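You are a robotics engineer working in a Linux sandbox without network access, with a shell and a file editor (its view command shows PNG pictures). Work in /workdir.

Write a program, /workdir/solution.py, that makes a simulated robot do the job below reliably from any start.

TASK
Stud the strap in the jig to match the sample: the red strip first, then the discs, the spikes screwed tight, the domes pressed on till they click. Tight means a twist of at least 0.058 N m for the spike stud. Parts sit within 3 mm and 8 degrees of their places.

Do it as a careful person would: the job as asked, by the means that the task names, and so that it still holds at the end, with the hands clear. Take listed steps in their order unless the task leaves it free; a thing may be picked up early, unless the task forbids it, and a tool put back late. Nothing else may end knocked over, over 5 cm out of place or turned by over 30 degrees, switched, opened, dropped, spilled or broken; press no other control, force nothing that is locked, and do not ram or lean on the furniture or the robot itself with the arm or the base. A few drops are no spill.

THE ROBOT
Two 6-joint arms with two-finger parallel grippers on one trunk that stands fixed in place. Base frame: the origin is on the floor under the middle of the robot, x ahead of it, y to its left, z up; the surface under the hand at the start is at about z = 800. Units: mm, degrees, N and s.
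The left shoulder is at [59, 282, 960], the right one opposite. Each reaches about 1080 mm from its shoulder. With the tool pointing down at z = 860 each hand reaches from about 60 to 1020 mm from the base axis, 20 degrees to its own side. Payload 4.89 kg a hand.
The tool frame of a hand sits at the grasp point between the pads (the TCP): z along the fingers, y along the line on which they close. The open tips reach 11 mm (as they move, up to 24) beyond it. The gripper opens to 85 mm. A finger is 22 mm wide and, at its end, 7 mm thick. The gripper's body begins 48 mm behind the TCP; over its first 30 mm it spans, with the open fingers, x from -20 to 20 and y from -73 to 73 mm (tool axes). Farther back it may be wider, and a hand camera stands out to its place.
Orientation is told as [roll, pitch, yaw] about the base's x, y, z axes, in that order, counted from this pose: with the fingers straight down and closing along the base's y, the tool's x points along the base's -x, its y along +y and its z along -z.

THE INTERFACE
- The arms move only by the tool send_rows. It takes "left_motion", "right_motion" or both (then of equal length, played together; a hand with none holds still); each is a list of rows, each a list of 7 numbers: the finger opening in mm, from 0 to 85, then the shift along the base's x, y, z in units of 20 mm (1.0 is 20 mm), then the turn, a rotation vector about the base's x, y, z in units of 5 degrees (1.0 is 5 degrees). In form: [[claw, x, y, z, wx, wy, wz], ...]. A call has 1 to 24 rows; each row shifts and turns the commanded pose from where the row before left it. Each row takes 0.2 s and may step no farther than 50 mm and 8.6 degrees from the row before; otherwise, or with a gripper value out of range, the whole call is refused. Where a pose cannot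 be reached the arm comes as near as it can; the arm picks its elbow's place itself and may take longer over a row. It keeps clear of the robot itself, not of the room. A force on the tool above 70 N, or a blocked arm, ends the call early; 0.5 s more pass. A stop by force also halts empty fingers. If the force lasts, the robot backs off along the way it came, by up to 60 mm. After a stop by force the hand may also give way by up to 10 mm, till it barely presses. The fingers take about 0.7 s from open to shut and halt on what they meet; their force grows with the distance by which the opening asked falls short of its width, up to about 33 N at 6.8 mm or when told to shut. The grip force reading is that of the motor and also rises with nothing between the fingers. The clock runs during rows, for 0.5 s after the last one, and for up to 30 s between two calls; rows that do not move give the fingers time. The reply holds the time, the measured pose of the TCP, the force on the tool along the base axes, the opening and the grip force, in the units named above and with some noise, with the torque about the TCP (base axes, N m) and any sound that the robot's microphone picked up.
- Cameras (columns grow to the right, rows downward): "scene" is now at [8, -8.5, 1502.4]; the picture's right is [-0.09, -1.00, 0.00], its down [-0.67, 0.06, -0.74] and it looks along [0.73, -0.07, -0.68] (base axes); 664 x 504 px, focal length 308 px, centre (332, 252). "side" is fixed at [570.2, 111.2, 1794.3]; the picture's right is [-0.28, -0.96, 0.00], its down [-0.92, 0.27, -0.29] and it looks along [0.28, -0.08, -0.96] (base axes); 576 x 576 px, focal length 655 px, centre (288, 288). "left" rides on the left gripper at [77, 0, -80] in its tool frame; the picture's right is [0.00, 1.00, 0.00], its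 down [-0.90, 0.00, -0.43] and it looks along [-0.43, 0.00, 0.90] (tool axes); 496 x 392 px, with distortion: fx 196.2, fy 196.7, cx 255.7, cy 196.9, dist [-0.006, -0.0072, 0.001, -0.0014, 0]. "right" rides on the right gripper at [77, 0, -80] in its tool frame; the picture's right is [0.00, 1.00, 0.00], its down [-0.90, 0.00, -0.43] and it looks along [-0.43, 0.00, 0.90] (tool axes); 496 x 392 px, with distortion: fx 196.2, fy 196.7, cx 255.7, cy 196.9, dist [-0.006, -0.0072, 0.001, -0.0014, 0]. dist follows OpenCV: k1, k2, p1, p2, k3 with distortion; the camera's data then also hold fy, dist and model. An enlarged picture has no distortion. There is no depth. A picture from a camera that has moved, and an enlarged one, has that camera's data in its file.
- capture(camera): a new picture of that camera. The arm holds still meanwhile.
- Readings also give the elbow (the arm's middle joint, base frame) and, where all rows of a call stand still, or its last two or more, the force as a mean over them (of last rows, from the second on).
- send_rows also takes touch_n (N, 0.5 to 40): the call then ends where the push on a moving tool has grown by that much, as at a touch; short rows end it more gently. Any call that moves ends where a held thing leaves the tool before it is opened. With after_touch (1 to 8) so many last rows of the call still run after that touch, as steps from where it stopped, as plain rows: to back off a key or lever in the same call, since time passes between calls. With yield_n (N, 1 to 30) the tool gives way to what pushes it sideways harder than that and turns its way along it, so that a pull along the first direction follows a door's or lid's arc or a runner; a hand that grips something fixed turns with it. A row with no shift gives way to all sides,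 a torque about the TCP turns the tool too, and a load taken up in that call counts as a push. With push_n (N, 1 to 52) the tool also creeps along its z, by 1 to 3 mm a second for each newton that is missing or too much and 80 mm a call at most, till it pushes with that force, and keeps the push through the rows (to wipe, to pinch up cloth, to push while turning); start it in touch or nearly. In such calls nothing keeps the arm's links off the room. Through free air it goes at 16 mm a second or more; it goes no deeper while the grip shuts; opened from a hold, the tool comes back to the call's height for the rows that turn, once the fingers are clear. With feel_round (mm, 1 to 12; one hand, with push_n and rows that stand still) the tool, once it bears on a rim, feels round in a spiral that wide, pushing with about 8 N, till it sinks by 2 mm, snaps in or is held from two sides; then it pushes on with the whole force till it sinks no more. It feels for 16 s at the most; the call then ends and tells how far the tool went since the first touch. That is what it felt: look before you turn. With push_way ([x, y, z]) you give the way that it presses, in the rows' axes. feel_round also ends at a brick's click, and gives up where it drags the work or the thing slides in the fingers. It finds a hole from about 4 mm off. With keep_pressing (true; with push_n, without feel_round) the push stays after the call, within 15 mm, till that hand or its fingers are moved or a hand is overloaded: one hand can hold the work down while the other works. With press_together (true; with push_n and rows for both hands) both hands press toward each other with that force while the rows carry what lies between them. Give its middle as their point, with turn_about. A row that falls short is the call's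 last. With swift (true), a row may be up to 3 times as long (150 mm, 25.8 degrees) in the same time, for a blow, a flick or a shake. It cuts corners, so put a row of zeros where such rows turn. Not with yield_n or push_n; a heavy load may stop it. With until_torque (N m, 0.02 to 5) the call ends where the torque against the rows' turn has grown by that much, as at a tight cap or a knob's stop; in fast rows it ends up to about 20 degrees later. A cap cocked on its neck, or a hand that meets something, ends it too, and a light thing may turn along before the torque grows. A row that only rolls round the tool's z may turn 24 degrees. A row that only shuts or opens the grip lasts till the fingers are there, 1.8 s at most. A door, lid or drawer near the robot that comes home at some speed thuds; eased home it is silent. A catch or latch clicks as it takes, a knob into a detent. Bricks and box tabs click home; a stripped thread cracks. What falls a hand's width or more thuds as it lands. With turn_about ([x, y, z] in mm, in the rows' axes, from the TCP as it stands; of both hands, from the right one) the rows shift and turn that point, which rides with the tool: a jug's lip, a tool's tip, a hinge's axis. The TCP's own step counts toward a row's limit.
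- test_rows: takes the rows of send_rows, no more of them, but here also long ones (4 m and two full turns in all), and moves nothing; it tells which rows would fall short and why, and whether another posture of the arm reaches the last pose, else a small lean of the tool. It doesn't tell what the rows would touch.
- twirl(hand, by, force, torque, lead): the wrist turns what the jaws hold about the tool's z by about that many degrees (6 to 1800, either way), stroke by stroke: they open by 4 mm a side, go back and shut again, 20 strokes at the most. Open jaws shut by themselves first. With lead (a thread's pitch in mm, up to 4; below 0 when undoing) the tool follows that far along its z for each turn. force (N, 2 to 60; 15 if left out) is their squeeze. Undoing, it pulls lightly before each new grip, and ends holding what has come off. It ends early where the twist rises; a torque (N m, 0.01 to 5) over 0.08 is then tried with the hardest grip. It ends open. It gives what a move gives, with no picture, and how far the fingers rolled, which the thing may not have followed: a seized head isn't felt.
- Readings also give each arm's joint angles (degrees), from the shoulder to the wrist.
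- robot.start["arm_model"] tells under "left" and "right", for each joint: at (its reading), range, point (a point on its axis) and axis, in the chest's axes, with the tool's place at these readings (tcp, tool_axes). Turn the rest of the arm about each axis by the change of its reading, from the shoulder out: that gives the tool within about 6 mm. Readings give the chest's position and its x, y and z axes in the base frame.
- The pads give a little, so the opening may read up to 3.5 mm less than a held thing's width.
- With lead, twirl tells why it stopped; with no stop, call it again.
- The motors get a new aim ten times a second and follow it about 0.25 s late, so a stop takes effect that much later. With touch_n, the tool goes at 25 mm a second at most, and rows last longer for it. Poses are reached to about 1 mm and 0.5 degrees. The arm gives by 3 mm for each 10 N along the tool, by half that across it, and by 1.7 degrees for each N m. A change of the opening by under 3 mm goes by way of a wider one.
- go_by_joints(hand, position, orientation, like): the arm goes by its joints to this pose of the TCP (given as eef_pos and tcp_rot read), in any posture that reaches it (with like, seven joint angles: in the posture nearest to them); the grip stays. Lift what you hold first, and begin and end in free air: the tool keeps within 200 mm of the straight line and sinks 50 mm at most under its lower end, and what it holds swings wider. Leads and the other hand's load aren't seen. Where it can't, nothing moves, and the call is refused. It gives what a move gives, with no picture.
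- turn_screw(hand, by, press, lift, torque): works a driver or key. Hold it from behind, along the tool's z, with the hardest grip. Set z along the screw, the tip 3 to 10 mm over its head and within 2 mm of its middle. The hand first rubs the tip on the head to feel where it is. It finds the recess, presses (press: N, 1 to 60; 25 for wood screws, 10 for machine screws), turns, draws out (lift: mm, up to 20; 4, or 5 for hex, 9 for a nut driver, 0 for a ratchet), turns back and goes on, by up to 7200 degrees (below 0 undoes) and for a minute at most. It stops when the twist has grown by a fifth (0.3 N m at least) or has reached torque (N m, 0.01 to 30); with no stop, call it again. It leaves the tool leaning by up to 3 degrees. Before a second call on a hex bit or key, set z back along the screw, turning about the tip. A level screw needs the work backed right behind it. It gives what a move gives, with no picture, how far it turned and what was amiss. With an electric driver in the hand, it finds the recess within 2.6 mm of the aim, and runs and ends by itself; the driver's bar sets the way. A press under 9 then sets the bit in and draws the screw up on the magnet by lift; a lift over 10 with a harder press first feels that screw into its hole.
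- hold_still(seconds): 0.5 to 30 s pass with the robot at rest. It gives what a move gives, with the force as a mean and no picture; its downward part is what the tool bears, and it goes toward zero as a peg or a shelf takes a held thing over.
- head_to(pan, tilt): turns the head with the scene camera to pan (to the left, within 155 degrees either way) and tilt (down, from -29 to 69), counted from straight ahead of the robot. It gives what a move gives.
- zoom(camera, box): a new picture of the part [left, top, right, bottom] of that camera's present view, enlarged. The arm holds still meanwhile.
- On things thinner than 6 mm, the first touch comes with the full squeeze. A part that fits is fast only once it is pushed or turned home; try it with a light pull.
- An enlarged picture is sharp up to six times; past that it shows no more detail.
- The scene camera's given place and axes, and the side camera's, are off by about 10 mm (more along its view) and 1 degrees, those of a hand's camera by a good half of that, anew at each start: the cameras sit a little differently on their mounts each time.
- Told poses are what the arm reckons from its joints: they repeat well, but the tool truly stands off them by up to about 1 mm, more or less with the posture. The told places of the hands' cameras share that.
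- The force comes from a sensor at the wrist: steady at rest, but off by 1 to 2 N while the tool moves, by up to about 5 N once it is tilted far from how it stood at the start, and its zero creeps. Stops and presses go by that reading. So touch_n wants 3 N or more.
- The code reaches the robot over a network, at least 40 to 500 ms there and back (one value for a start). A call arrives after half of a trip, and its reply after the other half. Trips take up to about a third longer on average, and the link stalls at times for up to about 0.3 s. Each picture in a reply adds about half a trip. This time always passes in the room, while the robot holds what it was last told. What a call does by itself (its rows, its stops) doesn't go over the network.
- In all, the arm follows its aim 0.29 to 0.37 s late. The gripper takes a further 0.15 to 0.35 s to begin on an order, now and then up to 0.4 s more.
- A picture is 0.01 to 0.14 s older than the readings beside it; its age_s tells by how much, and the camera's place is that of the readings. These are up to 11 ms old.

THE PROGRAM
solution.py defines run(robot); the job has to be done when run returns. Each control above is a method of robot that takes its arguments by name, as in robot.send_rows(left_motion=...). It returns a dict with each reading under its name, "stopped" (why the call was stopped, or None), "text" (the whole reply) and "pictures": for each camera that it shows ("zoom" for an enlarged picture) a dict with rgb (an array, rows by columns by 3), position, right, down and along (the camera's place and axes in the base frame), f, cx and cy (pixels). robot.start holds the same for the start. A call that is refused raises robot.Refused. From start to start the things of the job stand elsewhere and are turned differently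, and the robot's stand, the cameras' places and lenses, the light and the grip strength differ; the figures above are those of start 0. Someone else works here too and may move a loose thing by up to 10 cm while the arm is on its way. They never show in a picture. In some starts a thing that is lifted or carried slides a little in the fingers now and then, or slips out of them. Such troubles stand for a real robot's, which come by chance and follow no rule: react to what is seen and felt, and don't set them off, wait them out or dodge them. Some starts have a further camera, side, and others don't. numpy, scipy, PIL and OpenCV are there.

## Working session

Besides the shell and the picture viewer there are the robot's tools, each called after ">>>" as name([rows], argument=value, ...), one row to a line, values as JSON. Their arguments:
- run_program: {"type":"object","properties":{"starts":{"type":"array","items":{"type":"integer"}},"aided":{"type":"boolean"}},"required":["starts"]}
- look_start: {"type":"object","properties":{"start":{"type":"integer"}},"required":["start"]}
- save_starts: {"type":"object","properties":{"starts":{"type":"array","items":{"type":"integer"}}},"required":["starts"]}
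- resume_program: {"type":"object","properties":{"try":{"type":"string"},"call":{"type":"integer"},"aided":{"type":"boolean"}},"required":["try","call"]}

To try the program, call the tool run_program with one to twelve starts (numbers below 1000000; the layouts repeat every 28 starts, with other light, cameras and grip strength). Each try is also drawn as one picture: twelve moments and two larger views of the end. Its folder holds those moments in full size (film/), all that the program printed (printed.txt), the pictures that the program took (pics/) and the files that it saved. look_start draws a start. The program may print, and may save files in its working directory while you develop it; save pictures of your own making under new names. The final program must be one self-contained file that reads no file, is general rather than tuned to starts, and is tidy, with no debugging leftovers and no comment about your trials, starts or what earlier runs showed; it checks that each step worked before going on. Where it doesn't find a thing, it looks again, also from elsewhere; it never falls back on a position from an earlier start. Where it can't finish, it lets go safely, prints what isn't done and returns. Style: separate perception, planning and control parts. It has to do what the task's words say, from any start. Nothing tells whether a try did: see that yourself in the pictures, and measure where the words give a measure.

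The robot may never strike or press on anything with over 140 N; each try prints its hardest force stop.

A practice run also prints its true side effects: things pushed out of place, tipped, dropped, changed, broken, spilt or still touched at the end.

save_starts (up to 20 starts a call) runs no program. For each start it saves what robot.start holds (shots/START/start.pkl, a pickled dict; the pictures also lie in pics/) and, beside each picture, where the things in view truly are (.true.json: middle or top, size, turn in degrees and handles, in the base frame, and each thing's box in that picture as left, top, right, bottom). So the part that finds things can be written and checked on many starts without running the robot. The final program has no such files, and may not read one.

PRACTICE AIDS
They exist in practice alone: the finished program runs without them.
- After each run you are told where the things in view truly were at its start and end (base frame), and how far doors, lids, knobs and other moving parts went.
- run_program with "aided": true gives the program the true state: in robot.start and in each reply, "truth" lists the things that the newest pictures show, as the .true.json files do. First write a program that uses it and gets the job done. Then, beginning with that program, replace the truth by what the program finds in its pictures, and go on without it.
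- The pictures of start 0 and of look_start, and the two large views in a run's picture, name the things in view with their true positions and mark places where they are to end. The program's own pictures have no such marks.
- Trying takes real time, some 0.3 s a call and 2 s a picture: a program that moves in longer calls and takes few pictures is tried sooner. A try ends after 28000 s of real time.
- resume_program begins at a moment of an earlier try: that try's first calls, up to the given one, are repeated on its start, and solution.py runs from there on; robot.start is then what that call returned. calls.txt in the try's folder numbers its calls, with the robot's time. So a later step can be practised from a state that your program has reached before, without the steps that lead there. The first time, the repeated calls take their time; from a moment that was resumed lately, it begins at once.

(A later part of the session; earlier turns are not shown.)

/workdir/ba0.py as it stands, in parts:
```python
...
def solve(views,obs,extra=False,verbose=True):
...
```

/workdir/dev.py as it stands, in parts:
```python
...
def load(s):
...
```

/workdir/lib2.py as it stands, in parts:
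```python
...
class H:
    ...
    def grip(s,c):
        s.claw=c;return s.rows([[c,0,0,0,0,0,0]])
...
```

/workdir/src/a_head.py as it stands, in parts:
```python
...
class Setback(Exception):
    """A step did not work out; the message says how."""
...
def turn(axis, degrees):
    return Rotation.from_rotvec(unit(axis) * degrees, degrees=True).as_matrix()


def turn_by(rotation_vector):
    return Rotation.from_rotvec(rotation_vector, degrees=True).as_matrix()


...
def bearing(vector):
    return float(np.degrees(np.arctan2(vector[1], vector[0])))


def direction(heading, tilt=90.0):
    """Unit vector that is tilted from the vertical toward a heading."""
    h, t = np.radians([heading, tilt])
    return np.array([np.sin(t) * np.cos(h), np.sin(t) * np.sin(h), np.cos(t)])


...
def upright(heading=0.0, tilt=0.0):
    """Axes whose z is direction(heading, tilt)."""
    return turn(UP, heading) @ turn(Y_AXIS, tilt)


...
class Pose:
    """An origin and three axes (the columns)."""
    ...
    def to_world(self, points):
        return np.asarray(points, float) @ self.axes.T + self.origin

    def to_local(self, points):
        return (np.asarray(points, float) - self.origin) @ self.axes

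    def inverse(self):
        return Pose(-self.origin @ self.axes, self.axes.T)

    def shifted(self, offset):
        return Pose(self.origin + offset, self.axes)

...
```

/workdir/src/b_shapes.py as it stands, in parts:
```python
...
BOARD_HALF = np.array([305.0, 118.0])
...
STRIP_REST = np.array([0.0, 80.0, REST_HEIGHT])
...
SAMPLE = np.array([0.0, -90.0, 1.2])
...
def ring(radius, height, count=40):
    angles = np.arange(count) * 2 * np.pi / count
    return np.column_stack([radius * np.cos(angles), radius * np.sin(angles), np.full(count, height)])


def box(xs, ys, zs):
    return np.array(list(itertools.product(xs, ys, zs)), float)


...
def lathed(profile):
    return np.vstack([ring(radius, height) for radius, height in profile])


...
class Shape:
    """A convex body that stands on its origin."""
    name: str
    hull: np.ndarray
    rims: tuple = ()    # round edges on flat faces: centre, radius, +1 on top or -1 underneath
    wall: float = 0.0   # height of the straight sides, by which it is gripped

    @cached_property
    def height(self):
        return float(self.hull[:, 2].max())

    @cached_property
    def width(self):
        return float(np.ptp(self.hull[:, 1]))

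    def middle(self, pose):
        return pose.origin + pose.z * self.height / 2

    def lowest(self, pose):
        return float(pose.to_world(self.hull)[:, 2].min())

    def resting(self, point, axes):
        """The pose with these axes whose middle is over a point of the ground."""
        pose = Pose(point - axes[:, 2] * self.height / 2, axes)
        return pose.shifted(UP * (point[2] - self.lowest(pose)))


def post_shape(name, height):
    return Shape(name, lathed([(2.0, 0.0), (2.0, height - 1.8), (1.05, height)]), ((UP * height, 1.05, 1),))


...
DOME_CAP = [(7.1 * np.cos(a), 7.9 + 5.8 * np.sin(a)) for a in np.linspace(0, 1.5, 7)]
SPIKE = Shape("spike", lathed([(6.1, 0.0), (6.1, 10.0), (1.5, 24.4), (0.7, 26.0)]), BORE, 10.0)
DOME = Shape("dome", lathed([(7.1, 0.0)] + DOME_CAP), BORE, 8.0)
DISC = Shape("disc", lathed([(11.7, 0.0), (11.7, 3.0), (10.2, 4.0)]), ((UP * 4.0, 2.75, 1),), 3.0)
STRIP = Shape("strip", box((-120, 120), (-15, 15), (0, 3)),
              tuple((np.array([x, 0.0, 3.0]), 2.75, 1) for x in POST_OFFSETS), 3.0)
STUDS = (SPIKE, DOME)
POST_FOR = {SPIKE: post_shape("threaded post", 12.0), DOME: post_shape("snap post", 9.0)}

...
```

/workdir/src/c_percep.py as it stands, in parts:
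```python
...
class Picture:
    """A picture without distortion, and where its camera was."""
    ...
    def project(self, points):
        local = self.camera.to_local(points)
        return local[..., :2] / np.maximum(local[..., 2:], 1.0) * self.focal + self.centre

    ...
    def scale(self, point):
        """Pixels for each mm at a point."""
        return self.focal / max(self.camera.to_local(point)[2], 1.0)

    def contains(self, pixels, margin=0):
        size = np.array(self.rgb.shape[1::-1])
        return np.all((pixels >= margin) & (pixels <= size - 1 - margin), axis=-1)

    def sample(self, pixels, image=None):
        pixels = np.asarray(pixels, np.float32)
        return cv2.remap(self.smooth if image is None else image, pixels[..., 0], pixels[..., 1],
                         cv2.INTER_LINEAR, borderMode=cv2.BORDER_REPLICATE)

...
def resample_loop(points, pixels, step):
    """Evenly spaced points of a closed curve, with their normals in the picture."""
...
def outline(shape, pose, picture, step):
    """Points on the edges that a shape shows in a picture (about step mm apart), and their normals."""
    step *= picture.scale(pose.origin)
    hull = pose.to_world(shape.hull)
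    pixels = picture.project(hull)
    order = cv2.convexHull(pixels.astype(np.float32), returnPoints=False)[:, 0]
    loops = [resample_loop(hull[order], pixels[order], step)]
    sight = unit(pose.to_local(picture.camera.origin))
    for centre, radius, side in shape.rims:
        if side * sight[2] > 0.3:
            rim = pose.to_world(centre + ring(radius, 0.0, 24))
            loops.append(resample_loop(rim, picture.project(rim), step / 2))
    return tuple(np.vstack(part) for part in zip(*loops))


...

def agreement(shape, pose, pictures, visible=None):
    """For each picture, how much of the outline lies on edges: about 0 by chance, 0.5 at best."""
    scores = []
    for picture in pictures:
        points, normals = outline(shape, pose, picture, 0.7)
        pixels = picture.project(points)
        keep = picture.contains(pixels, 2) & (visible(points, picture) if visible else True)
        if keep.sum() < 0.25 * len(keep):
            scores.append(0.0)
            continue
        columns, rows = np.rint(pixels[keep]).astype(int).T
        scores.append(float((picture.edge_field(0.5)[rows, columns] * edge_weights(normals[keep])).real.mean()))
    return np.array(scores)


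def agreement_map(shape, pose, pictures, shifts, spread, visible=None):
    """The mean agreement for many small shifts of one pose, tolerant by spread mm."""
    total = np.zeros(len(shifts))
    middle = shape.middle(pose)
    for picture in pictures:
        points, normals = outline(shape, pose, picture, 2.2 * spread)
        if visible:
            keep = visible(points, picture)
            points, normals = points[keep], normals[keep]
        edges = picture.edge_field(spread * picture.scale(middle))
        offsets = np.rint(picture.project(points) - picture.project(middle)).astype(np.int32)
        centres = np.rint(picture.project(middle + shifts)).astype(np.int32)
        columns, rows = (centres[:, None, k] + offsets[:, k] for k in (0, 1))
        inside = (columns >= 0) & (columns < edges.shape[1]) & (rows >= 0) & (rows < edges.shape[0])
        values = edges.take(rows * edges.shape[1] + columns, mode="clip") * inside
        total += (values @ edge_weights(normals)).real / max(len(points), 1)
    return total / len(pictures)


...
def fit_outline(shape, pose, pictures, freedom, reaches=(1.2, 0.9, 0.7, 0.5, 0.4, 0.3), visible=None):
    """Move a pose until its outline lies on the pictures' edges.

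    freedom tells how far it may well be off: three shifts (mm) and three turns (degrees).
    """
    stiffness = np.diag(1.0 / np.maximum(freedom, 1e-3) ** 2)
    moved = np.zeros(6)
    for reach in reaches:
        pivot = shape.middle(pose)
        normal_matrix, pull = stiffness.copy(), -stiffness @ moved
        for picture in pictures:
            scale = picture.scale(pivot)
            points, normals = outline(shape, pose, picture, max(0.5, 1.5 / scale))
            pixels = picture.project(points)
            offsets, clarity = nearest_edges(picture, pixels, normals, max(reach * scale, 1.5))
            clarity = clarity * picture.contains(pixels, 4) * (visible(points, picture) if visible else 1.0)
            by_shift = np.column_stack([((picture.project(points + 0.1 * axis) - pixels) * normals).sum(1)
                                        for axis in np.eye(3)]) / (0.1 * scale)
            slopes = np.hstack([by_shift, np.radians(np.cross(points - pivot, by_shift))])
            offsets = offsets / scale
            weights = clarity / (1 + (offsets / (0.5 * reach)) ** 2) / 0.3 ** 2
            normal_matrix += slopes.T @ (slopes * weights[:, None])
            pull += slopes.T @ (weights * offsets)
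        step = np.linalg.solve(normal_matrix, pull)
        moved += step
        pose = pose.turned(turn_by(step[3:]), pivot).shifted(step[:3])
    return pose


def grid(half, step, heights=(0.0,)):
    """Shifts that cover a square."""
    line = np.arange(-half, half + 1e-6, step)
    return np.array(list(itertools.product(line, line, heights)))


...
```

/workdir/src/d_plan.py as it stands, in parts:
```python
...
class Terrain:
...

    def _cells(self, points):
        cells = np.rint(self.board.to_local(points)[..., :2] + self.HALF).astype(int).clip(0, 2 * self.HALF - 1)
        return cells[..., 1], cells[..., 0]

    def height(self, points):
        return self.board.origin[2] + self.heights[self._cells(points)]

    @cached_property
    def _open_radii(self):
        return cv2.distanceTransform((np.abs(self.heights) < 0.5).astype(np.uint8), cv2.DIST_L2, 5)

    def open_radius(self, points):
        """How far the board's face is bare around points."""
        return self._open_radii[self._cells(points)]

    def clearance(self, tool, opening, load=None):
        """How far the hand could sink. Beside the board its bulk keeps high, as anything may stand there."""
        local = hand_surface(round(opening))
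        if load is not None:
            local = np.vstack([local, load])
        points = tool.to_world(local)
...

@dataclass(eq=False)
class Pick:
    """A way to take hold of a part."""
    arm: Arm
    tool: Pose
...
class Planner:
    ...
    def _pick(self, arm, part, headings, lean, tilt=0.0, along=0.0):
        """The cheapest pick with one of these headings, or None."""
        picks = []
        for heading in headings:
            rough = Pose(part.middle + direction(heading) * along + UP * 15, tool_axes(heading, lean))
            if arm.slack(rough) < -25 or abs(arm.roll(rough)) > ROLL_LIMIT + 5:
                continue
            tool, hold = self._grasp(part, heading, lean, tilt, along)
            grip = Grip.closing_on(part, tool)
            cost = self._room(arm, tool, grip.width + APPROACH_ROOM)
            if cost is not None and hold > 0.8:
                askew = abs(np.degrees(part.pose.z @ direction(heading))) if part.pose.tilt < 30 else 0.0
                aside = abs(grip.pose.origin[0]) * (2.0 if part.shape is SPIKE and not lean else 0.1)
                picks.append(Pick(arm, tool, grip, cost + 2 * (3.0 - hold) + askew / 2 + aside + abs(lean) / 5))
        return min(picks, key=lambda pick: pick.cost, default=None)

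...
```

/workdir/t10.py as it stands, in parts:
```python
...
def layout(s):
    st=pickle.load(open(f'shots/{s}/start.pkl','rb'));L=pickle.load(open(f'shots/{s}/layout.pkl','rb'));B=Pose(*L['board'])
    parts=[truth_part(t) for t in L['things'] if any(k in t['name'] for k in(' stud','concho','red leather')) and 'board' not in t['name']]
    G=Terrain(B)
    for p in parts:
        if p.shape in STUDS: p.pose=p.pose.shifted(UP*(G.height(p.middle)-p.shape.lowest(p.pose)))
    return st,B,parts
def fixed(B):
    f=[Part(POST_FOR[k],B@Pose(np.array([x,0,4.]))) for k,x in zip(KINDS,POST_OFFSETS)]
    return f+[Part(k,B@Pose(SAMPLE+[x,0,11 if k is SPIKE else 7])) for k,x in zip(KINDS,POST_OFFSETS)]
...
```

```bash
cd /workdir; python3 - <<'E'
s=open('src/d_plan.py').read()
s=s.replace('''                askew = abs(np.degrees(part.pose.z @ direction(heading))) if part.pose.tilt < 30 else 0.0
                aside = abs(grip.pose.origin[0]) * (2.0 if part.shape is SPIKE and not lean else 0.1)
''','''                standing = part.pose.tilt < 30
                askew = standing * abs(np.degrees(part.pose.z @ direction(heading)))
                aside = standing * abs(grip.pose.origin[0]) * (2.0 if part.shape is SPIKE and not lean else 0.1)
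''')
open('src/d_plan.py','w').write(s)

b=open('src/b_shapes.py').read()
b=b.replace('''    """A convex body that stands on its origin."""
    name: str
    hull: np.ndarray
''','''    """A body of convex pieces that stands on its origin."""
    name: str
    pieces: list
''').replace('''    @cached_property
    def height(self):''','''    @cached_property
    def hull(self):
        return np.vstack(self.pieces)

    @cached_property
    def height(self):''')
b=b.replace('''def post_shape(name, height):
    return Shape(name, lathed([(2.0, 0.0), (2.0, height - 1.8), (1.05, height)]), ((UP * height, 1.05, 1),))
''','''def posts(heights, offsets=(0.0,)):
    """Posts that stand in a row."""
    feet = [X_AXIS * offset for offset in offsets]
    return Shape("post", [foot + lathed([(2.0, 0.0), (2.0, h - 1.8), (1.05, h)]) for foot, h in zip(feet, heights)],
                 tuple((foot + UP * h, 1.05, 1) for foot, h in zip(feet, heights)))
''')
b=b.replace('Shape("spike", lathed([(6.1, 0.0), (6.1, 10.0), (1.5, 24.4), (0.7, 26.0)]),','Shape("spike", [lathed([(6.1, 0.0), (6.1, 10.0), (1.5, 24.4), (0.7, 26.0)])],')
b=b.replace('lathed([(7.1, 0.0)] + DOME_CAP),','[lathed([(7.1, 0.0)] + DOME_CAP)],')
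b=b.replace('lathed([(11.7, 0.0), (11.7, 3.0), (10.2, 4.0)]),','[lathed([(11.7, 0.0), (11.7, 3.0), (10.2, 4.0)])],')
b=b.replace('Shape("strip", box((-120, 120), (-15, 15), (0, 3)),','Shape("strip", [box((-120, 120), (-15, 15), (0, 3))],')
b=b.replace('POST_FOR = {SPIKE: post_shape("threaded post", 12.0), DOME: post_shape("snap post", 9.0)}','POST_TOP = {SPIKE: 16.0, DOME: 13.0}    # of the post that takes such a stud')
open('src/b_shapes.py','w').write(b)

t=open('t10.py').read()
t=t.replace("Part(POST_FOR[k],B@Pose(np.array([x,0,4.])))","Part(posts([POST_TOP[k]-4]),B@Pose(np.array([x,0,4.])))")
open('t10.py','w').write(t)

c=open('src/c_percep.py').read()
c=c.replace('''    hull = pose.to_world(shape.hull)
    pixels = picture.project(hull)
    order = cv2.convexHull(pixels.astype(np.float32), returnPoints=False)[:, 0]
    loops = [resample_loop(hull[order], pixels[order], step)]
''','''    loops = []
    for piece in shape.pieces:
        points = pose.to_world(piece)
        pixels = picture.project(points)
        order = cv2.convexHull(pixels.astype(np.float32), returnPoints=False)[:, 0]
        loops.append(resample_loop(points[order], pixels[order], step))
''')
c=c.replace("def agreement(shape, pose, pictures, visible=None):","def agreement(shape, pose, pictures):")
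c=c.replace("keep = picture.contains(pixels, 2) & (visible(points, picture) if visible else True)","keep = picture.contains(pixels, 2)")
c=c.replace("shifts, spread, visible=None):","shifts, spread):")
c=c.replace('''        if visible:
            keep = visible(points, picture)
            points, normals = points[keep], normals[keep]
''','')
c=c.replace(", visible=None):","):")
c=c.replace(" * (visible(points, picture) if visible else 1.0)","")
c+='''

def find_near(shape, pose, pictures, half, freedom, yaws=(0.0,)):
    """The shape where it is found within a square around a pose."""
    spread = max(half / 12, 0.4)
    shifts, best = grid(half, spread), (-np.inf, pose)
    for yaw in yaws:
        turned = pose.turned(turn(UP, yaw), pose.origin)
        scores = agreement_map(shape, turned, pictures, shifts, spread)
        if scores.max() > best[0]:
            best = scores.max(), turned.shifted(shifts[scores.argmax()])
    pose = fit_outline(shape, best[1], pictures, freedom, np.geomspace(3 * spread, 0.3, 7))
    return Part(shape, pose, float(agreement(shape, pose, pictures).mean()))


def colour_at(points, pictures):
    """The name of the commonest colour at some points."""
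    colours = np.vstack([picture.sample(picture.project(points)[None])[0] for picture in pictures])
    hue, saturation, _ = cv2.cvtColor(colours[None] / 255, cv2.COLOR_RGB2HSV)[0].T
    distances = np.abs((hue[:, None] - list(HUES.values()) + 180) % 360 - 180)
    return list(HUES)[np.bincount(distances.argmin(1), saturation, len(HUES)).argmax()]


def disc_colour(pose, pictures):
    return colour_at(pose.to_world(ring(8.6, DISC.height)), pictures)


def plan_view(picture, centre, half, cell):
    """A picture redrawn as seen from above on a level square, and which cells it covers."""
    line = np.arange(-half, half + 1e-6, cell)
    places = centre + np.dstack([*np.meshgrid(line, line), np.zeros((len(line),) * 2)])
    pixels = picture.project(places)
    blur = max(0.4 * cell * picture.scale(centre), 0.4)
    view = picture.sample(pixels, cv2.GaussianBlur(picture.rgb.astype(np.float32), (0, 0), blur))
    return view, picture.contains(pixels), places


def match_plan(patches, picture, centre, half, cell, headings, ignore=None):
    """Where a plan of coloured patches lies on the level of the centre: its pose and how well it fits."""
    size = np.array(patches[0][2:4])
    view, covered, places = plan_view(picture, centre, half + np.hypot(*size) / 2, cell)
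    if ignore is not None:
        covered &= ~ignore(places)
    view[~covered] = np.median(view[covered], axis=0)
    line = np.arange(-np.hypot(*size) // (2 * cell) + 1, np.hypot(*size) // (2 * cell)) * cell
    best = (-1.0, None)
    for heading in headings:
        local = np.dstack(np.meshgrid(line, line)) @ upright(heading)[:2, :2]
        plan, inside = np.zeros((len(line), len(line), 3), np.float32), (np.abs(local) <= size / 2).all(-1)
        for x, y, length, width, colour in patches:
            plan[(np.abs(local - (x, y)) <= (length / 2, width / 2)).all(-1)] = colour
        scores = np.nan_to_num(cv2.matchTemplate(view, plan, cv2.TM_CCOEFF_NORMED, mask=inside.astype(np.float32)), posinf=0)
        _, score, _, (column, row) = cv2.minMaxLoc(scores)
        if score > best[0]:
            best = score, Pose(places[row + len(line) // 2, column + len(line) // 2], upright(heading))
    return best[1], best[0]
'''
open('src/c_percep.py','w').write(c)
b=open('src/b_shapes.py').read()
b=b.replace('''

@dataclass(eq=False)
class Part:''','''
# How things look from above: patches (x, y, length, width, colour), the later over the earlier.
DARK, WOOD, RED, WHITE = (60, 56, 54), (180, 140, 98), (180, 70, 65), (230, 228, 220)
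BOARD_PLAN = [(0, 0, 660, 286, DARK), (0, 0, *(2 * BOARD_HALF), WOOD), (0, 0, 290, 42, DARK), (0, -80, 300, 66, WHITE),
              (*SAMPLE[:2], 280, 42, DARK), (*SAMPLE[:2], 240, 30, RED), (*STRIP_REST[:2], 240, 30, RED)]
STRIP_PLAN = [(0, 0, 264, 54, WOOD), (0, 0, 240, 30, RED)]
HUES = {"red": 0.0, "brass": 48.0, "teal": 180.0}


@dataclass(eq=False)
class Part:''')
open('src/b_shapes.py','w').write(b)
E
cat > t11.py <<'E'
from t10 import *
for s in range(28):
    st,B,parts=layout(s);t0=time.time()
    p=Picture(st['pictures']['scene'])
    pose,score=match_plan(BOARD_PLAN,p,np.array([700,0,810.]),400,8,np.arange(0,360,6))
    d=B.inverse()@pose
    print(s,d.origin,bearing(d.axes[:,0]),'%.2f %.1fs'%(score,time.time()-t0))
E
python3 t11.py
```

```text
0 [ -0.35 -14.65   1.  ] -1.2722218725854067e-14 0.62 1.1s
1 [ -2.35 -16.65   1.  ] -1.2722218725854067e-14 0.58 1.1s
2 [0.35 8.65 1.  ] -1.2722218725854067e-14 0.63 1.1s
3 [22.35 -5.35  1.  ] -1.2722218725854067e-14 0.57 1.1s
4 [11.65  1.35  1.  ] -1.2722218725854067e-14 0.60 1.1s
5 [-1.65 -5.35  1.  ] -1.2722218725854067e-14 0.57 1.1s
6 [-4.35  9.35  1.  ] -1.2722218725854067e-14 0.63 1.1s
7 [-0.35  1.35  1.  ] -1.2722218725854067e-14 0.60 1.0s
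8 [3.65 1.35 1.  ] -1.2722218725854067e-14 0.65 1.0s
9 [-8.35 -6.65  1.  ] -1.2722218725854067e-14 0.63 1.0s
10 [ -1.65 -13.35   1.  ] -1.2722218725854067e-14 0.61 1.1s
11 [-36.35  23.35   1.  ] -1.2722218725854067e-14 0.59 1.1s
12 [-18.35  17.35   1.  ] -1.2722218725854067e-14 0.51 1.2s
13 [ 38.35 -21.35   1.  ] -1.2722218725854067e-14 0.61 1.2s
14 [  0.35 -31.35   1.  ] -1.2722218725854067e-14 0.59 1.1s
15 [15.65  9.35  1.  ] -1.2722218725854067e-14 0.54 1.1s
16 [ 1.65 17.35  1.  ] -1.2722218725854067e-14 0.54 1.1s
17 [-7.65 -7.35  1.  ] -1.2722218725854067e-14 0.67 1.1s
18 [ 3.65 17.35  1.  ] -1.2722218725854067e-14 0.56 1.1s
19 [-12.35 -22.65   1.  ] -1.2722218725854067e-14 0.56 1.1s
20 [ -0.35 -14.65   1.  ] -1.2722218725854067e-14 0.66 1.1s
21 [17.65 25.35  1.  ] -1.2722218725854067e-14 0.54 1.0s
22 [-6.35  1.35  1.  ] -1.2722218725854067e-14 0.65 1.0s
23 [-17.65  -5.35   1.  ] -1.2722218725854067e-14 0.65 1.1s
24 [  3.65 -22.65   1.  ] -1.2722218725854067e-14 0.65 1.0s
25 [ 1.65 25.35  1.  ] -1.2722218725854067e-14 0.66 1.0s
26 [ 13.65 -22.65   1.  ] -1.2722218725854067e-14 0.59 1.1s
27 [ 11.65 -14.65   1.  ] -1.2722218725854067e-14 0.58 1.0s
```

```bash
cd /workdir; cat runs/010_start3/solution.py; cat runs/013_start3/solution.py; grep -n "heard" -r runs/01[2-6]*/printed.txt | head -3 | cut -c1-400; sed -n 1,12p runs/013_start3/calls.txt | cut -c1-200
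```

```text
import sys; sys.path.insert(0,'/workdir')
from lib1 import *
def run(robot):
    g=Rig(robot);o,e,n=board_frame(robot.start)
    def head(k,T): b=g.kin[k].base;return np.degrees(np.arctan2(T[1]-b[1],T[0]-b[0]))
    def near(T): return 'left' if T[1]>0 else 'right'
    def park(k): g.arms[k].sync();g.go(k,np.array([500,(1 if k=='left' else -1)*420,1080.]),tool(0),settle=0)
    def closeup(k,T,tag,width,up=55,rolls=(-50,0,50)):
        h=head(k,T);a=g.arms[k];a.sync()
        for lean in (0,5,10,15,20,25,30,35):
            R=tool(h,lean);P=T-R[:,2]*up
            if g.kin[k].ik(P,R)[1]>8: break
        for r in rolls:
            g.go(k,P,R@rot(Z,r),settle=0);g.zoom(k,T,width,tag)
    for k in g.arms: park(k)
    ks=near(o-300*e)
    for k,sg in(('left',1),('right',-1)):
        T=o+[-110,sg*90,0];h=head(k,T)
        for dh,obl,lean,dist in[(0,10,0,200),(-70,20,0,190),(-45,45,25,220),(0,45,25,220),(45,45,25,220),(70,20,0,190),(0,0,-15,190)]:
            if g.go(k,*g.viewpose(k,T,dist,h+dh,obl,lean),settle=0): g.zoom(k,T,220,'cal')
        if k==ks:
            for a,b in((-160,50),(-330,50),(-330,-120),(-160,-120)):
                T=o+a*e+b*n;h=head(k,T);R=tool(h,15);g.arms[k].sync()
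                for off in([-110,-150,230],[-210,0,200],[-110,150,230]):
                    P=T+rot(Z,h)@off-R@g.mount[k][0]
                    if g.go(k,P,R,settle=0): g.zoom(k,T,250,'survey')
            for t in things(robot.start,' stud'): closeup(k,np.array(t['centre'],float),t['name'],60)
        else:
            for t in things(robot.start,'concho')[:2]: closeup(k,np.array(t['centre'],float),t['name'],60,rolls=(-40,40))
        closeup(k,o+[0,sg*68,12],'post',60,rolls=(-40,40));closeup(k,o+[0,sg*34,12],'post',60,rolls=(-40,40))
        closeup(k,o+80*n+[0,sg*30,11],'strip',300,up=90,rolls=(0,sg*40))
        closeup(k,o-80*n+[0,sg*30,11],'sample',300,up=120,rolls=(0,))
        park(k)
    g.save()
import sys; sys.path.insert(0,'/workdir')
from lib2 import *
def run(robot):
    h=H(robot,'right')
    R=tool(0)
    x,y,py=589,-90,-12
    h.to(P(x,y,900,R),claw=26)
    h.to(P(x,y,810.5+tip_reach(12),R),fine=True);h.show('at spike')
    h.grip(0);h.show('gripped');tell(h.zoom([x,y,820],60,'s'),'spike',[x,y])
    h.by([0,0,35]);h.show('lifted');tell(h.zoom([x,y,855],60,'s'),'spike',[x,y])
    h.to(P(615,py,829+tip_reach(12),R),fine=True);h.show('over');tell(h.zoom([615,py,830],60,'s'),'spike',[615,py])
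    h.by([0,0,-10],step=.7,touch_n=4);h.show('down');tell(h.zoom([615,py,830],60,'s'),'spike',[615,py])
    for i in range(3):
        h.last=robot.twirl(hand='right',by=360,torque=0.075,lead=0.8);h.show('twirl');print({k:v for k,v in h.last.items() if not k.startswith(('left_','right_','chest','head','pictures','text','truth'))})
        tell(h.zoom([615,py,830],60,'s'),'spike',[615,py])
    h.claw=26;h.by([0,0,60]);tell(h.zoom([615,py,830],60,'s'),'spike',[615,py])
    x,y,py=600,-176,22
    R=tool(90)
    h.to(P(x,y,900,R),claw=26)
    h.to(P(x,y,810.5+tip_reach(14),R),fine=True);h.show('at dome')
    h.grip(0);h.show('gripped');tell(h.zoom([x,y,820],60,'s'),'dome',[x,y])
    h.by([0,0,50]);h.show('lifted');tell(h.zoom([x,y,865],60,'s'),'dome',[x,y])
    h.to(P(615,py,860+tip_reach(14),R))
    h.to(P(615,py,826+tip_reach(14),R),fine=True);h.show('over');tell(h.zoom([615,py,830],60,'s'),'dome',[615,py])
    h.by([0,0,-10],step=.7,touch_n=4);h.show('down');tell(h.zoom([615,py,830],60,'s'),'dome',[615,py])
    for f in (5,10,15,20,25,30):
        h.rows([[0,0,0,0,0,0,0]]*5,push_n=f);h.show('push %d'%f);tell(h.zoom([615,py,830],60,'s'),'dome',[615,py])
    h.grip(24);h.by([0,0,60]);tell(h.zoom([615,py,830],60,'s'),'dome',[615,py])
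    save(h)
runs/013_start3/printed.txt:27:down t 250.4 [614.5, 23.0, 841.5] [0.1, 0.1, 89.9] F [-0.3, -0.3, 1.2] T [0.07, -0.02, 0.01] g 14.1 41.2 | stopped in row 15 (right hand): TOUCH | heard: snap
1 2.0 s send_rows
2 4.8 s send_rows
3 7.9 s send_rows
4 9.3 s send_rows
5 10.3 s send_rows
6 11.9 s send_rows
7 14.9 s send_rows
8 16.4 s send_rows
9 17.4 s send_rows
10 19.0 s send_rows
11 22.0 s send_rows
12 23.4 s send_rows
```

```bash
cd /workdir; sed -n 1,200p lib1.py | grep -n -A14 "def viewpose"; python3 - <<'E'
c=open('src/c_percep.py').read()
c+='''

def texture_view(picture, centre):
    """The ground around a point as seen from above, with its contrast evened out."""
    view, covered, places = plan_view(picture, centre, 100, 0.4)
    detail = view.mean(-1) - cv2.GaussianBlur(view.mean(-1), (0, 0), 8)
    detail /= np.sqrt(cv2.GaussianBlur(detail ** 2, (0, 0), 16) + 9)
    return detail, cv2.erode(covered.astype(np.uint8), np.ones((25, 25)), borderValue=0), places


def peak_offset(before, here, after):
    return (before - after) / np.minimum(2 * (before + after - 2 * here), -1e-6)


def track_marks(pictures, centre, patch=12, reach=36):
    """The pixels at which the pictures show the same marks on the ground; NaN where one does not."""
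    first, covered, places = texture_view(pictures[0], centre)
    marks = cv2.goodFeaturesToTrack(first, 300, 0.05, 12, mask=covered, blockSize=9)
    marks = np.zeros((0, 2), int) if marks is None else marks.reshape(-1, 2).astype(int)
    tracks = np.full((len(pictures), len(marks), 2), np.nan)
    for track, picture in zip(tracks, pictures):
        detail, covered, _ = texture_view(picture, centre)
        detail, covered = np.pad(detail, patch + reach), np.pad(covered, reach)
        for index, (x, y) in enumerate(marks):
            window = detail[y:y + 2 * (patch + reach) + 1, x:x + 2 * (patch + reach) + 1]
            scores = cv2.matchTemplate(window, first[y - patch:y + patch + 1, x - patch:x + patch + 1], cv2.TM_CCOEFF_NORMED)
            _, best, _, (u, v) = cv2.minMaxLoc(scores)
            if best < 0.75 or not (0 < u < 2 * reach and 0 < v < 2 * reach and covered[y + v, x + u]):
                continue
            offset = np.array([u + peak_offset(*scores[v, u - 1:u + 2]), v + peak_offset(*scores[v - 1:v + 2, u]), reach])
            scores[max(v - 4, 0):v + 5, max(u - 4, 0):u + 5] = 0
            if scores.max() < best - 0.1:
                track[index] = picture.project(places[y, x] + 0.4 * (offset - reach))
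    return tracks[:, np.isfinite(tracks[..., 0]).sum(0) >= 4]


def triangulate(pictures, tracks):
    """The points that tracks show, and by how many pixels each picture misses them."""
    seen = np.isfinite(tracks[..., :1])
    rays = np.array([picture.rays(pixels) for picture, pixels in zip(pictures, np.nan_to_num(tracks))])
    across = (np.eye(3) - rays[..., :, None] * rays[..., None, :]) * seen[..., None]
    pull = np.einsum("vnij,vj->ni", across, [picture.camera.origin for picture in pictures])
    points = np.linalg.solve(across.sum(0), pull[..., None])[..., 0]
    return points, np.nan_to_num([picture.project(points) for picture in pictures] - tracks)


def calibrate(pictures, centre, table=None):
    """How a hand's camera sits off its told place, and the table's height as it then shows.

    If the table's height is known by touch, the camera is made to agree with that.
    """
    tracks = track_marks(pictures, centre)

    def seen_with(error):
        for picture in pictures:
            picture.camera = picture.told @ Pose(error[:3], turn_by(error[3:]))
        return triangulate(pictures, tracks)

    def table_height(points):
        heights = np.sort(points[:, 2])
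        return float(np.median(heights[heights < heights[len(heights) // 8] + 2.5]))

    def misfit(error):
        points, misses = seen_with(error)
        return misses.ravel()

    error = np.zeros(6)
    for limit in (6.0, 2.0, 1.2, 0.8):
        if tracks.shape[1] < 15:
            raise Setback("too few marks to calibrate a camera by")
        error = least_squares(misfit, error, loss="soft_l1", f_scale=limit / 3).x
        tracks = tracks[:, np.linalg.norm(seen_with(error)[1], axis=-1).max(0) < limit]
    return error, table_height(seen_with(error)[0]), tracks.shape[1]
'''
open('src/c_percep.py','w').write(c)
E
cat > t11.py <<'E'
from dev import *
for s in (3,4,6,11,17,19,21,22):
    D=load(s);P=D['pics']
    for k in('left','right'):
        ps=[p for p in P('cal') if p.d['side']==k];t0=time.time()
        e,z,n=calibrate(ps,ps[0].d['target']-[0,0,4]);E=Pose(e[:3],turn_by(e[3:]))
        out=[]
        for tag,sh,zz in(('concho',DISC,817),('spike',SPIKE,None),('dome',DOME,None)):
            q=[p for p in P(tag) if p.d['side']==k];n_=2 if sh is DISC else 3
            for i in range(0,len(q),n_):
                g=q[i:i+n_]
                for p in g: p.camera=p.told@E
                T=g[0].d['target'].copy();loc=D['board'].to_local(T)
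                on=abs(loc[0])<299 and abs(loc[1])<112;foot=zz or (809 if on else 800.3)
                if sh is not DISC and abs(T[2]-foot-sh.height/2)>1: continue
                T[2]=foot+z-800
                f=find_near(sh,Pose(T),g,4,(2,2,3,1,1,1))
                if f.score>.25: out.append(f.pose.origin[2]-foot-(z-800))
        print(s,k,n,e-D['fix'][k],'table %.2f'%z,np.array(out),'%.1fs'%(time.time()-t0))
E
python3 t11.py
```

```text
20:    def viewpose(s,k,target,dist,heading,obl,lean=0):
21-        R=tool(heading,lean);d=rot(Z,heading)@np.array([np.sin(np.radians(obl)),0,-np.cos(np.radians(obl))])
22-        return np.array(target,float)-dist*d-R@s.mount[k][0],R
23-    def go(s,k,p,R,g=None,settle=2):
24-        q,m=s.kin[k].ik(p,R)
25-        if m<4 or abs(q[6])>170: print('UNREACHABLE',k,p,q,m);return False
26-        a=s.arms[k];a.move(p,R,g=g,step=45,ang=8)
27-        if settle: a.rows([[a.g,0,0,0,0,0,0]]*settle)
28-        return True
29-    def save(s,n='shots.pkl'): pickle.dump(dict(shots=s.shots,start=s.r.start),open(n,'wb'))
30-def things(r,name): return [t for t in r['truth'] if name in t['name']] if isinstance(r['truth'],list) else [t for t in r['truth']['things'] if name in t['name']]
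31-def board_frame(start):
32-    t=things(start,'red leather')[0];c=np.array(t['centre']);d=np.mean([x['centre'] for x in things(start,'concho')],0)
33-    e=np.array([0,np.sign(d[1]-c[1]),0.]);n=np.cross(Z,e)
34-    o=c-80*n;o[2]=809;return o,e,n
3 left 120 [-0.09  0.06  0.04  0.02  0.02  0.01] table 800.19 [-0.    0.54] 1.2s
3 right 122 [ 0.16 -0.08  0.13 -0.01 -0.04 -0.02] table 800.48 [0.69 0.73 0.23 1.88 0.4 ] 1.2s
4 left 97 [-0.03 -0.03  0.04 -0.01  0.01 -0.01] table 800.09 [0.59 0.14 0.4  0.28 0.5 ] 1.0s
4 right 124 [ 0.14  0.13  0.05  0.04 -0.03 -0.02] table 800.65 [1.56 1.51] 1.0s
6 left 87 [ 0.17 -0.05  0.08 -0.   -0.05  0.02] table 801.42 [2.16 0.72 1.22 1.33 1.15] 0.9s
6 right 94 [ 0.03 -0.01 -0.04 -0.01 -0.01  0.  ] table 800.32 [1.1  1.58] 1.0s
11 left 25 [ 0.12 -0.08 -0.05 -0.02 -0.03 -0.06] table 800.28 [-1.09 -1.45 -1.17  0.02 -0.88] 1.0s
11 right 110 [-0.01  0.01 -0.1   0.    0.   -0.01] table 800.37 [0.82 1.15] 0.6s
17 left 95 [-0.04 -0.05  0.01 -0.01  0.01 -0.  ] table 800.18 [0.71 0.63] 0.6s
17 right 113 [ 0.01  0.11  0.05  0.03 -0.   -0.02] table 800.56 [0.36 0.58 0.61 0.42] 0.8s
19 left 116 [-0.03 -0.05 -0.01 -0.01  0.01 -0.01] table 800.03 [ 1.25 -0.15  0.25  0.45  1.11  0.97  0.63] 1.0s
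19 right 144 [-0.03 -0.01 -0.01  0.    0.01 -0.01] table 800.77 [0.4  0.32] 0.7s
21 left 106 [ 0.1  -0.05 -0.02 -0.01 -0.03 -0.  ] table 800.52 [-1.07 -0.87 -0.83 -1.    0.08 -1.02 -1.32] 1.0s
21 right 95 [-0.07 -0.01 -0.01 -0.    0.02 -0.03] table 800.62 [-0.61  0.06] 0.6s
22 left 99 [ 0.04 -0.07 -0.04 -0.02 -0.01  0.  ] table 800.10 [-0.32 -0.39 -0.75  0.98 -0.85] 1.0s
22 right 83 [-0.05 -0.01 -0.1  -0.01  0.01  0.06] table 800.92 [-1.41  0.46] 0.9s
```

```bash
cd /workdir; ls runs/010_start22/pics | head -8; ls runs/010_start22/pics | wc -l; cat runs/010_start22/pics/$(ls runs/010_start22/pics | grep zoom.json | head -1); du -sh runs/010_start22; df -h /workdir | tail -1; sed -n 1,40p runs/013_start3/printed.txt | cut -c1-330 | grep -v truth; sed -n 1,40p runs/015_start3/printed.txt | cut -c1-260 | grep -v truth
```

```text
000_left.json
000_left.png
000_right.json
000_right.png
000_scene.json
000_scene.png
000_side.json
000_side.png
138
{"position": [692.8, 114.8, 1005.4], "right": [0.4294, 0.9031, -0.0008], "down": [0.8147, -0.3869, 0.4318], "along": [0.3897, -0.186, -0.9019], "f": 428.9, "cx": 246.0, "cy": 313.5, "age_s": 0.111}63M	runs/010_start22
/dev/vda        252G  2.6G   79G   4% /
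at spike t 131.2 [588.8, -89.6, 834.9] [-0.2, 0.2, 0.0] F [0.2, -0.3, 0.9] T [0.04, 0.06, 0.02] g 26.5 0.1 |  | 
gripped t 132.8 [588.8, -89.6, 834.8] [-0.2, 0.2, 0.0] F [0.5, -0.6, 1.2] T [0.09, 0.1, 0.02] g 12.4 41.3 |  | 
lifted t 134.1 [588.5, -89.7, 869.6] [-0.2, 0.2, 0.0] F [0.1, -0.8, 0.6] T [0.1, 0.03, -0.03] g 12.4 41.0 |  | 
over t 135.8 [614.8, -11.8, 853.5] [-0.2, 0.2, 0.0] F [0.7, -0.5, 0.5] T [0.08, 0.11, 0.0] g 12.4 40.8 |  | 
down t 138.6 [614.7, -11.9, 849.8] [-0.1, 0.2, 0.0] F [0.2, 0.1, 1.0] T [0.0, 0.0, 0.0] g 12.4 41.0 | stopped in row 10 (right hand): TOUCH | 
twirl t 167.9 [614.4, -11.5, 849.6] [0.1, -0.1, 0.2] F [0.2, 0.1, 0.6] T [-0.03, 0.03, -0.02] g 19.1 0.1 |  | fingers rolled: 360.0 / strokes: 4
{'stopped': None, 't': 167.9, 'fingers rolled': 360.0, 'strokes': 4}
twirl t 197.9 [614.9, -11.4, 849.4] [0.4, -0.2, -0.1] F [0.2, -0.2, -0.2] T [0.04, 0.05, 0.0] g 19.1 0.1 |  | fingers rolled: 360.0 / strokes: 4
{'stopped': None, 't': 197.9, 'fingers rolled': 360.0, 'strokes': 4}
twirl t 227.8 [614.6, -11.4, 849.0] [0.7, -0.2, 0.2] F [0.0, 0.1, 0.4] T [-0.01, 0.03, 0.0] g 19.1 0.1 |  | fingers rolled: 360.0 / strokes: 4
{'stopped': None, 't': 227.8, 'fingers rolled': 360.0, 'strokes': 4}
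at dome t 237.6 [599.9, -175.9, 834.5] [0.2, -0.1, 89.9] F [-0.1, -0.4, 0.3] T [0.04, 0.02, 0.0] g 26.0 0.1 |  | 
gripped t 239.2 [599.9, -175.9, 834.5] [0.2, -0.1, 89.9] F [0.4, -0.4, 0.5] T [0.03, 0.09, -0.01] g 14.1 40.7 |  | 
lifted t 240.7 [599.7, -176.1, 884.6] [0.5, -0.1, 89.9] F [-0.3, -0.8, 0.4] T [0.11, -0.02, -0.01] g 14.1 41.0 |  | 
over t 246.2 [615.1, 22.3, 850.3] [0.1, 0.2, 89.9] F [-0.1, -0.4, 0.6] T [0.06, 0.02, -0.01] g 14.1 41.0 |  | 
down t 250.4 [614.5, 23.0, 841.5] [0.1, 0.1, 89.9] F [-0.3, -0.3, 1.2] T [0.07, -0.02, 0.01] g 14.1 41.2 | stopped in row 15 (right hand): TOUCH | heard: snap
push 5 t 252.5 [614.5, 23.0, 841.4] [0.1, 0.2, 89.9] F [-1.2, -1.2, 4.9] T [0.09, -0.02, 0.01] g 14.1 41.2 |  | 
push 10 t 254.6 [614.7, 23.0, 841.4] [0.1, 0.2, 89.9] F [-1.8, -1.6, 9.4] T [0.02, 0.05, 0.02] g 14.1 40.8 |  | 
push 15 t 256.6 [615.0, 23.0, 841.3] [0.0, 0.2, 89.9] F [-2.8, -2.0, 15.2] T [-0.08, 0.09, 0.0] g 14.1 40.5 |  | 
push 20 t 258.7 [615.0, 22.6, 841.4] [-0.2, 0.1, 89.8] F [-1.3, -2.6, 21.1] T [-0.05, 0.11, -0.01] g 14.1 41.3 |  | 
push 25 t 260.7 [615.5, 22.8, 839.9] [-0.2, 0.1, 89.8] F [-2.5, -3.4, 24.9] T [-0.03, 0.13, -0.01] g 14.1 40.5 |  | 
push 30 t 262.8 [615.5, 22.8, 839.9] [-0.2, 0.1, 89.8] F [-3.5, -3.8, 29.7] T [-0.09, 0.16, -0.01] g 14.1 41.1 |  | 
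back t 231.6 [615.0, -11.5, 848.7] [-0.8, 0.3, -170.1] F [0.2, -0.7, 0.4] T [0.03, 0.03, 0.01] g 12.0 6.6 |  | 
-165.0 5.602008104324341
turn t 235.4 [615.0, -11.8, 848.2] [-0.6, 0.8, -140.1] F [0.4, 0.0, 0.5] T [-0.03, 0.06, 0.01] g 12.0 6.7 |  | 
165.0 26.71449899673462
back t 241.1 [615.1, -11.7, 847.7] [-1.1, 0.3, -170.1] F [-0.6, -0.6, 0.8] T [0.07, -0.06, 0.0] g 12.4 8.3 |  | 
-165.1 36.48910355567932
turn t 245.3 [614.9, -11.6, 847.3] [-0.6, 0.7, -140.0] F [0.2, 0.3, 0.7] T [-0.05, 0.04, 0.01] g 12.4 8.3 |  | 
164.9 61.059468030929565
back t 250.8 [615.0, -11.6, 847.6] [-0.9, 0.5, -170.3] F [-0.6, -0.2, 0.4] T [-0.02, -0.03, 0.01] g 12.0 8.7 |  | 
-164.9 71.76003789901733
turn t 255.1 [614.9, -11.6, 847.4] [-0.6, 0.7, -140.4] F [-0.2, -0.8, -0.3] T [0.07, -0.01, 0.01] g 12.0 9.0 |  | 
165.2 99.2520399093628
back t 260.7 [615.0, -11.6, 846.8] [-0.9, 0.6, -170.0] F [0.3, -0.2, 0.4] T [0.03, 0.08, 0.01] g 12.4 8.4 |  | 
-165.1 112.36911082267761
turn t 262.9 [614.9, -11.5, 846.7] [0.0, -1.1, 69.9] F [0.5, 0.0, 0.3] T [0.03, 0.12, 0.0] g 12.4 9.5 | stopped in row 7 (right hand): the torque grew by the amount asked | 
-45.0 125.38067722320557
back t 266.2 [614.9, -11.4, 846.7] [-0.9, 0.6, -169.2] F [-0.1, -0.3, 0.8] T [0.05, 0.01, 0.01] g 18.9 0.0 |  | 
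grip t 267.6 [614.9, -11.6, 846.8] [-0.8, 0.6, -169.3] F [0.3, -1.0, 0.9] T [0.02, 0.07, 0.0] g 12.4 8.3 |  | 
9.5 -162.6 [0.03, 0.11, 0.05] 8.6 
9.5 -159.9 [0.0, 0.05, 0.03] 8.7 
9.5 -156.8 [0.1, 0.07, 0.02] 8.8 
9.5 -153.7 [0.13, 0.05, 0.03] 9.6 
9.5 -150.7 [0.08, 0.14, 0.03] 8.5 
9.5 -147.7 [0.11, 0.13, 0.03] 9.4 
9.5 -145.0 [0.12, 0.2, 0.01] 8.9 
9.5 -141.7 [0.09, 0.0, 0.02] 8.6 
9.5 -133.9 [0.08, 0.06, 0.03] 8.6 
9.5 -125.9 [0.02, 0.09, 0.05] 9.0 
9.5 -117.7 [-0.01, 0.0, 0.03] 8.9 
grip t 280.9 [614.9, -11.6, 846.8] [-0.9, -0.2, 142.5] F [-0.1, -0.2, 0.1] T [0.03, 0.02, 0.01] g 12.4 18.9 |  | 
7.5 -112.8 [0.05, 0.06, 0.04] 18.7 
7.5 -107.9 [0.02, 0.05, 0.03] 18.8 
7.5 -102.9 [0.01, -0.02, 0.07] 19.0 
7.5 -98.0 [0.04, 0.1, 0.07] 18.9 
```

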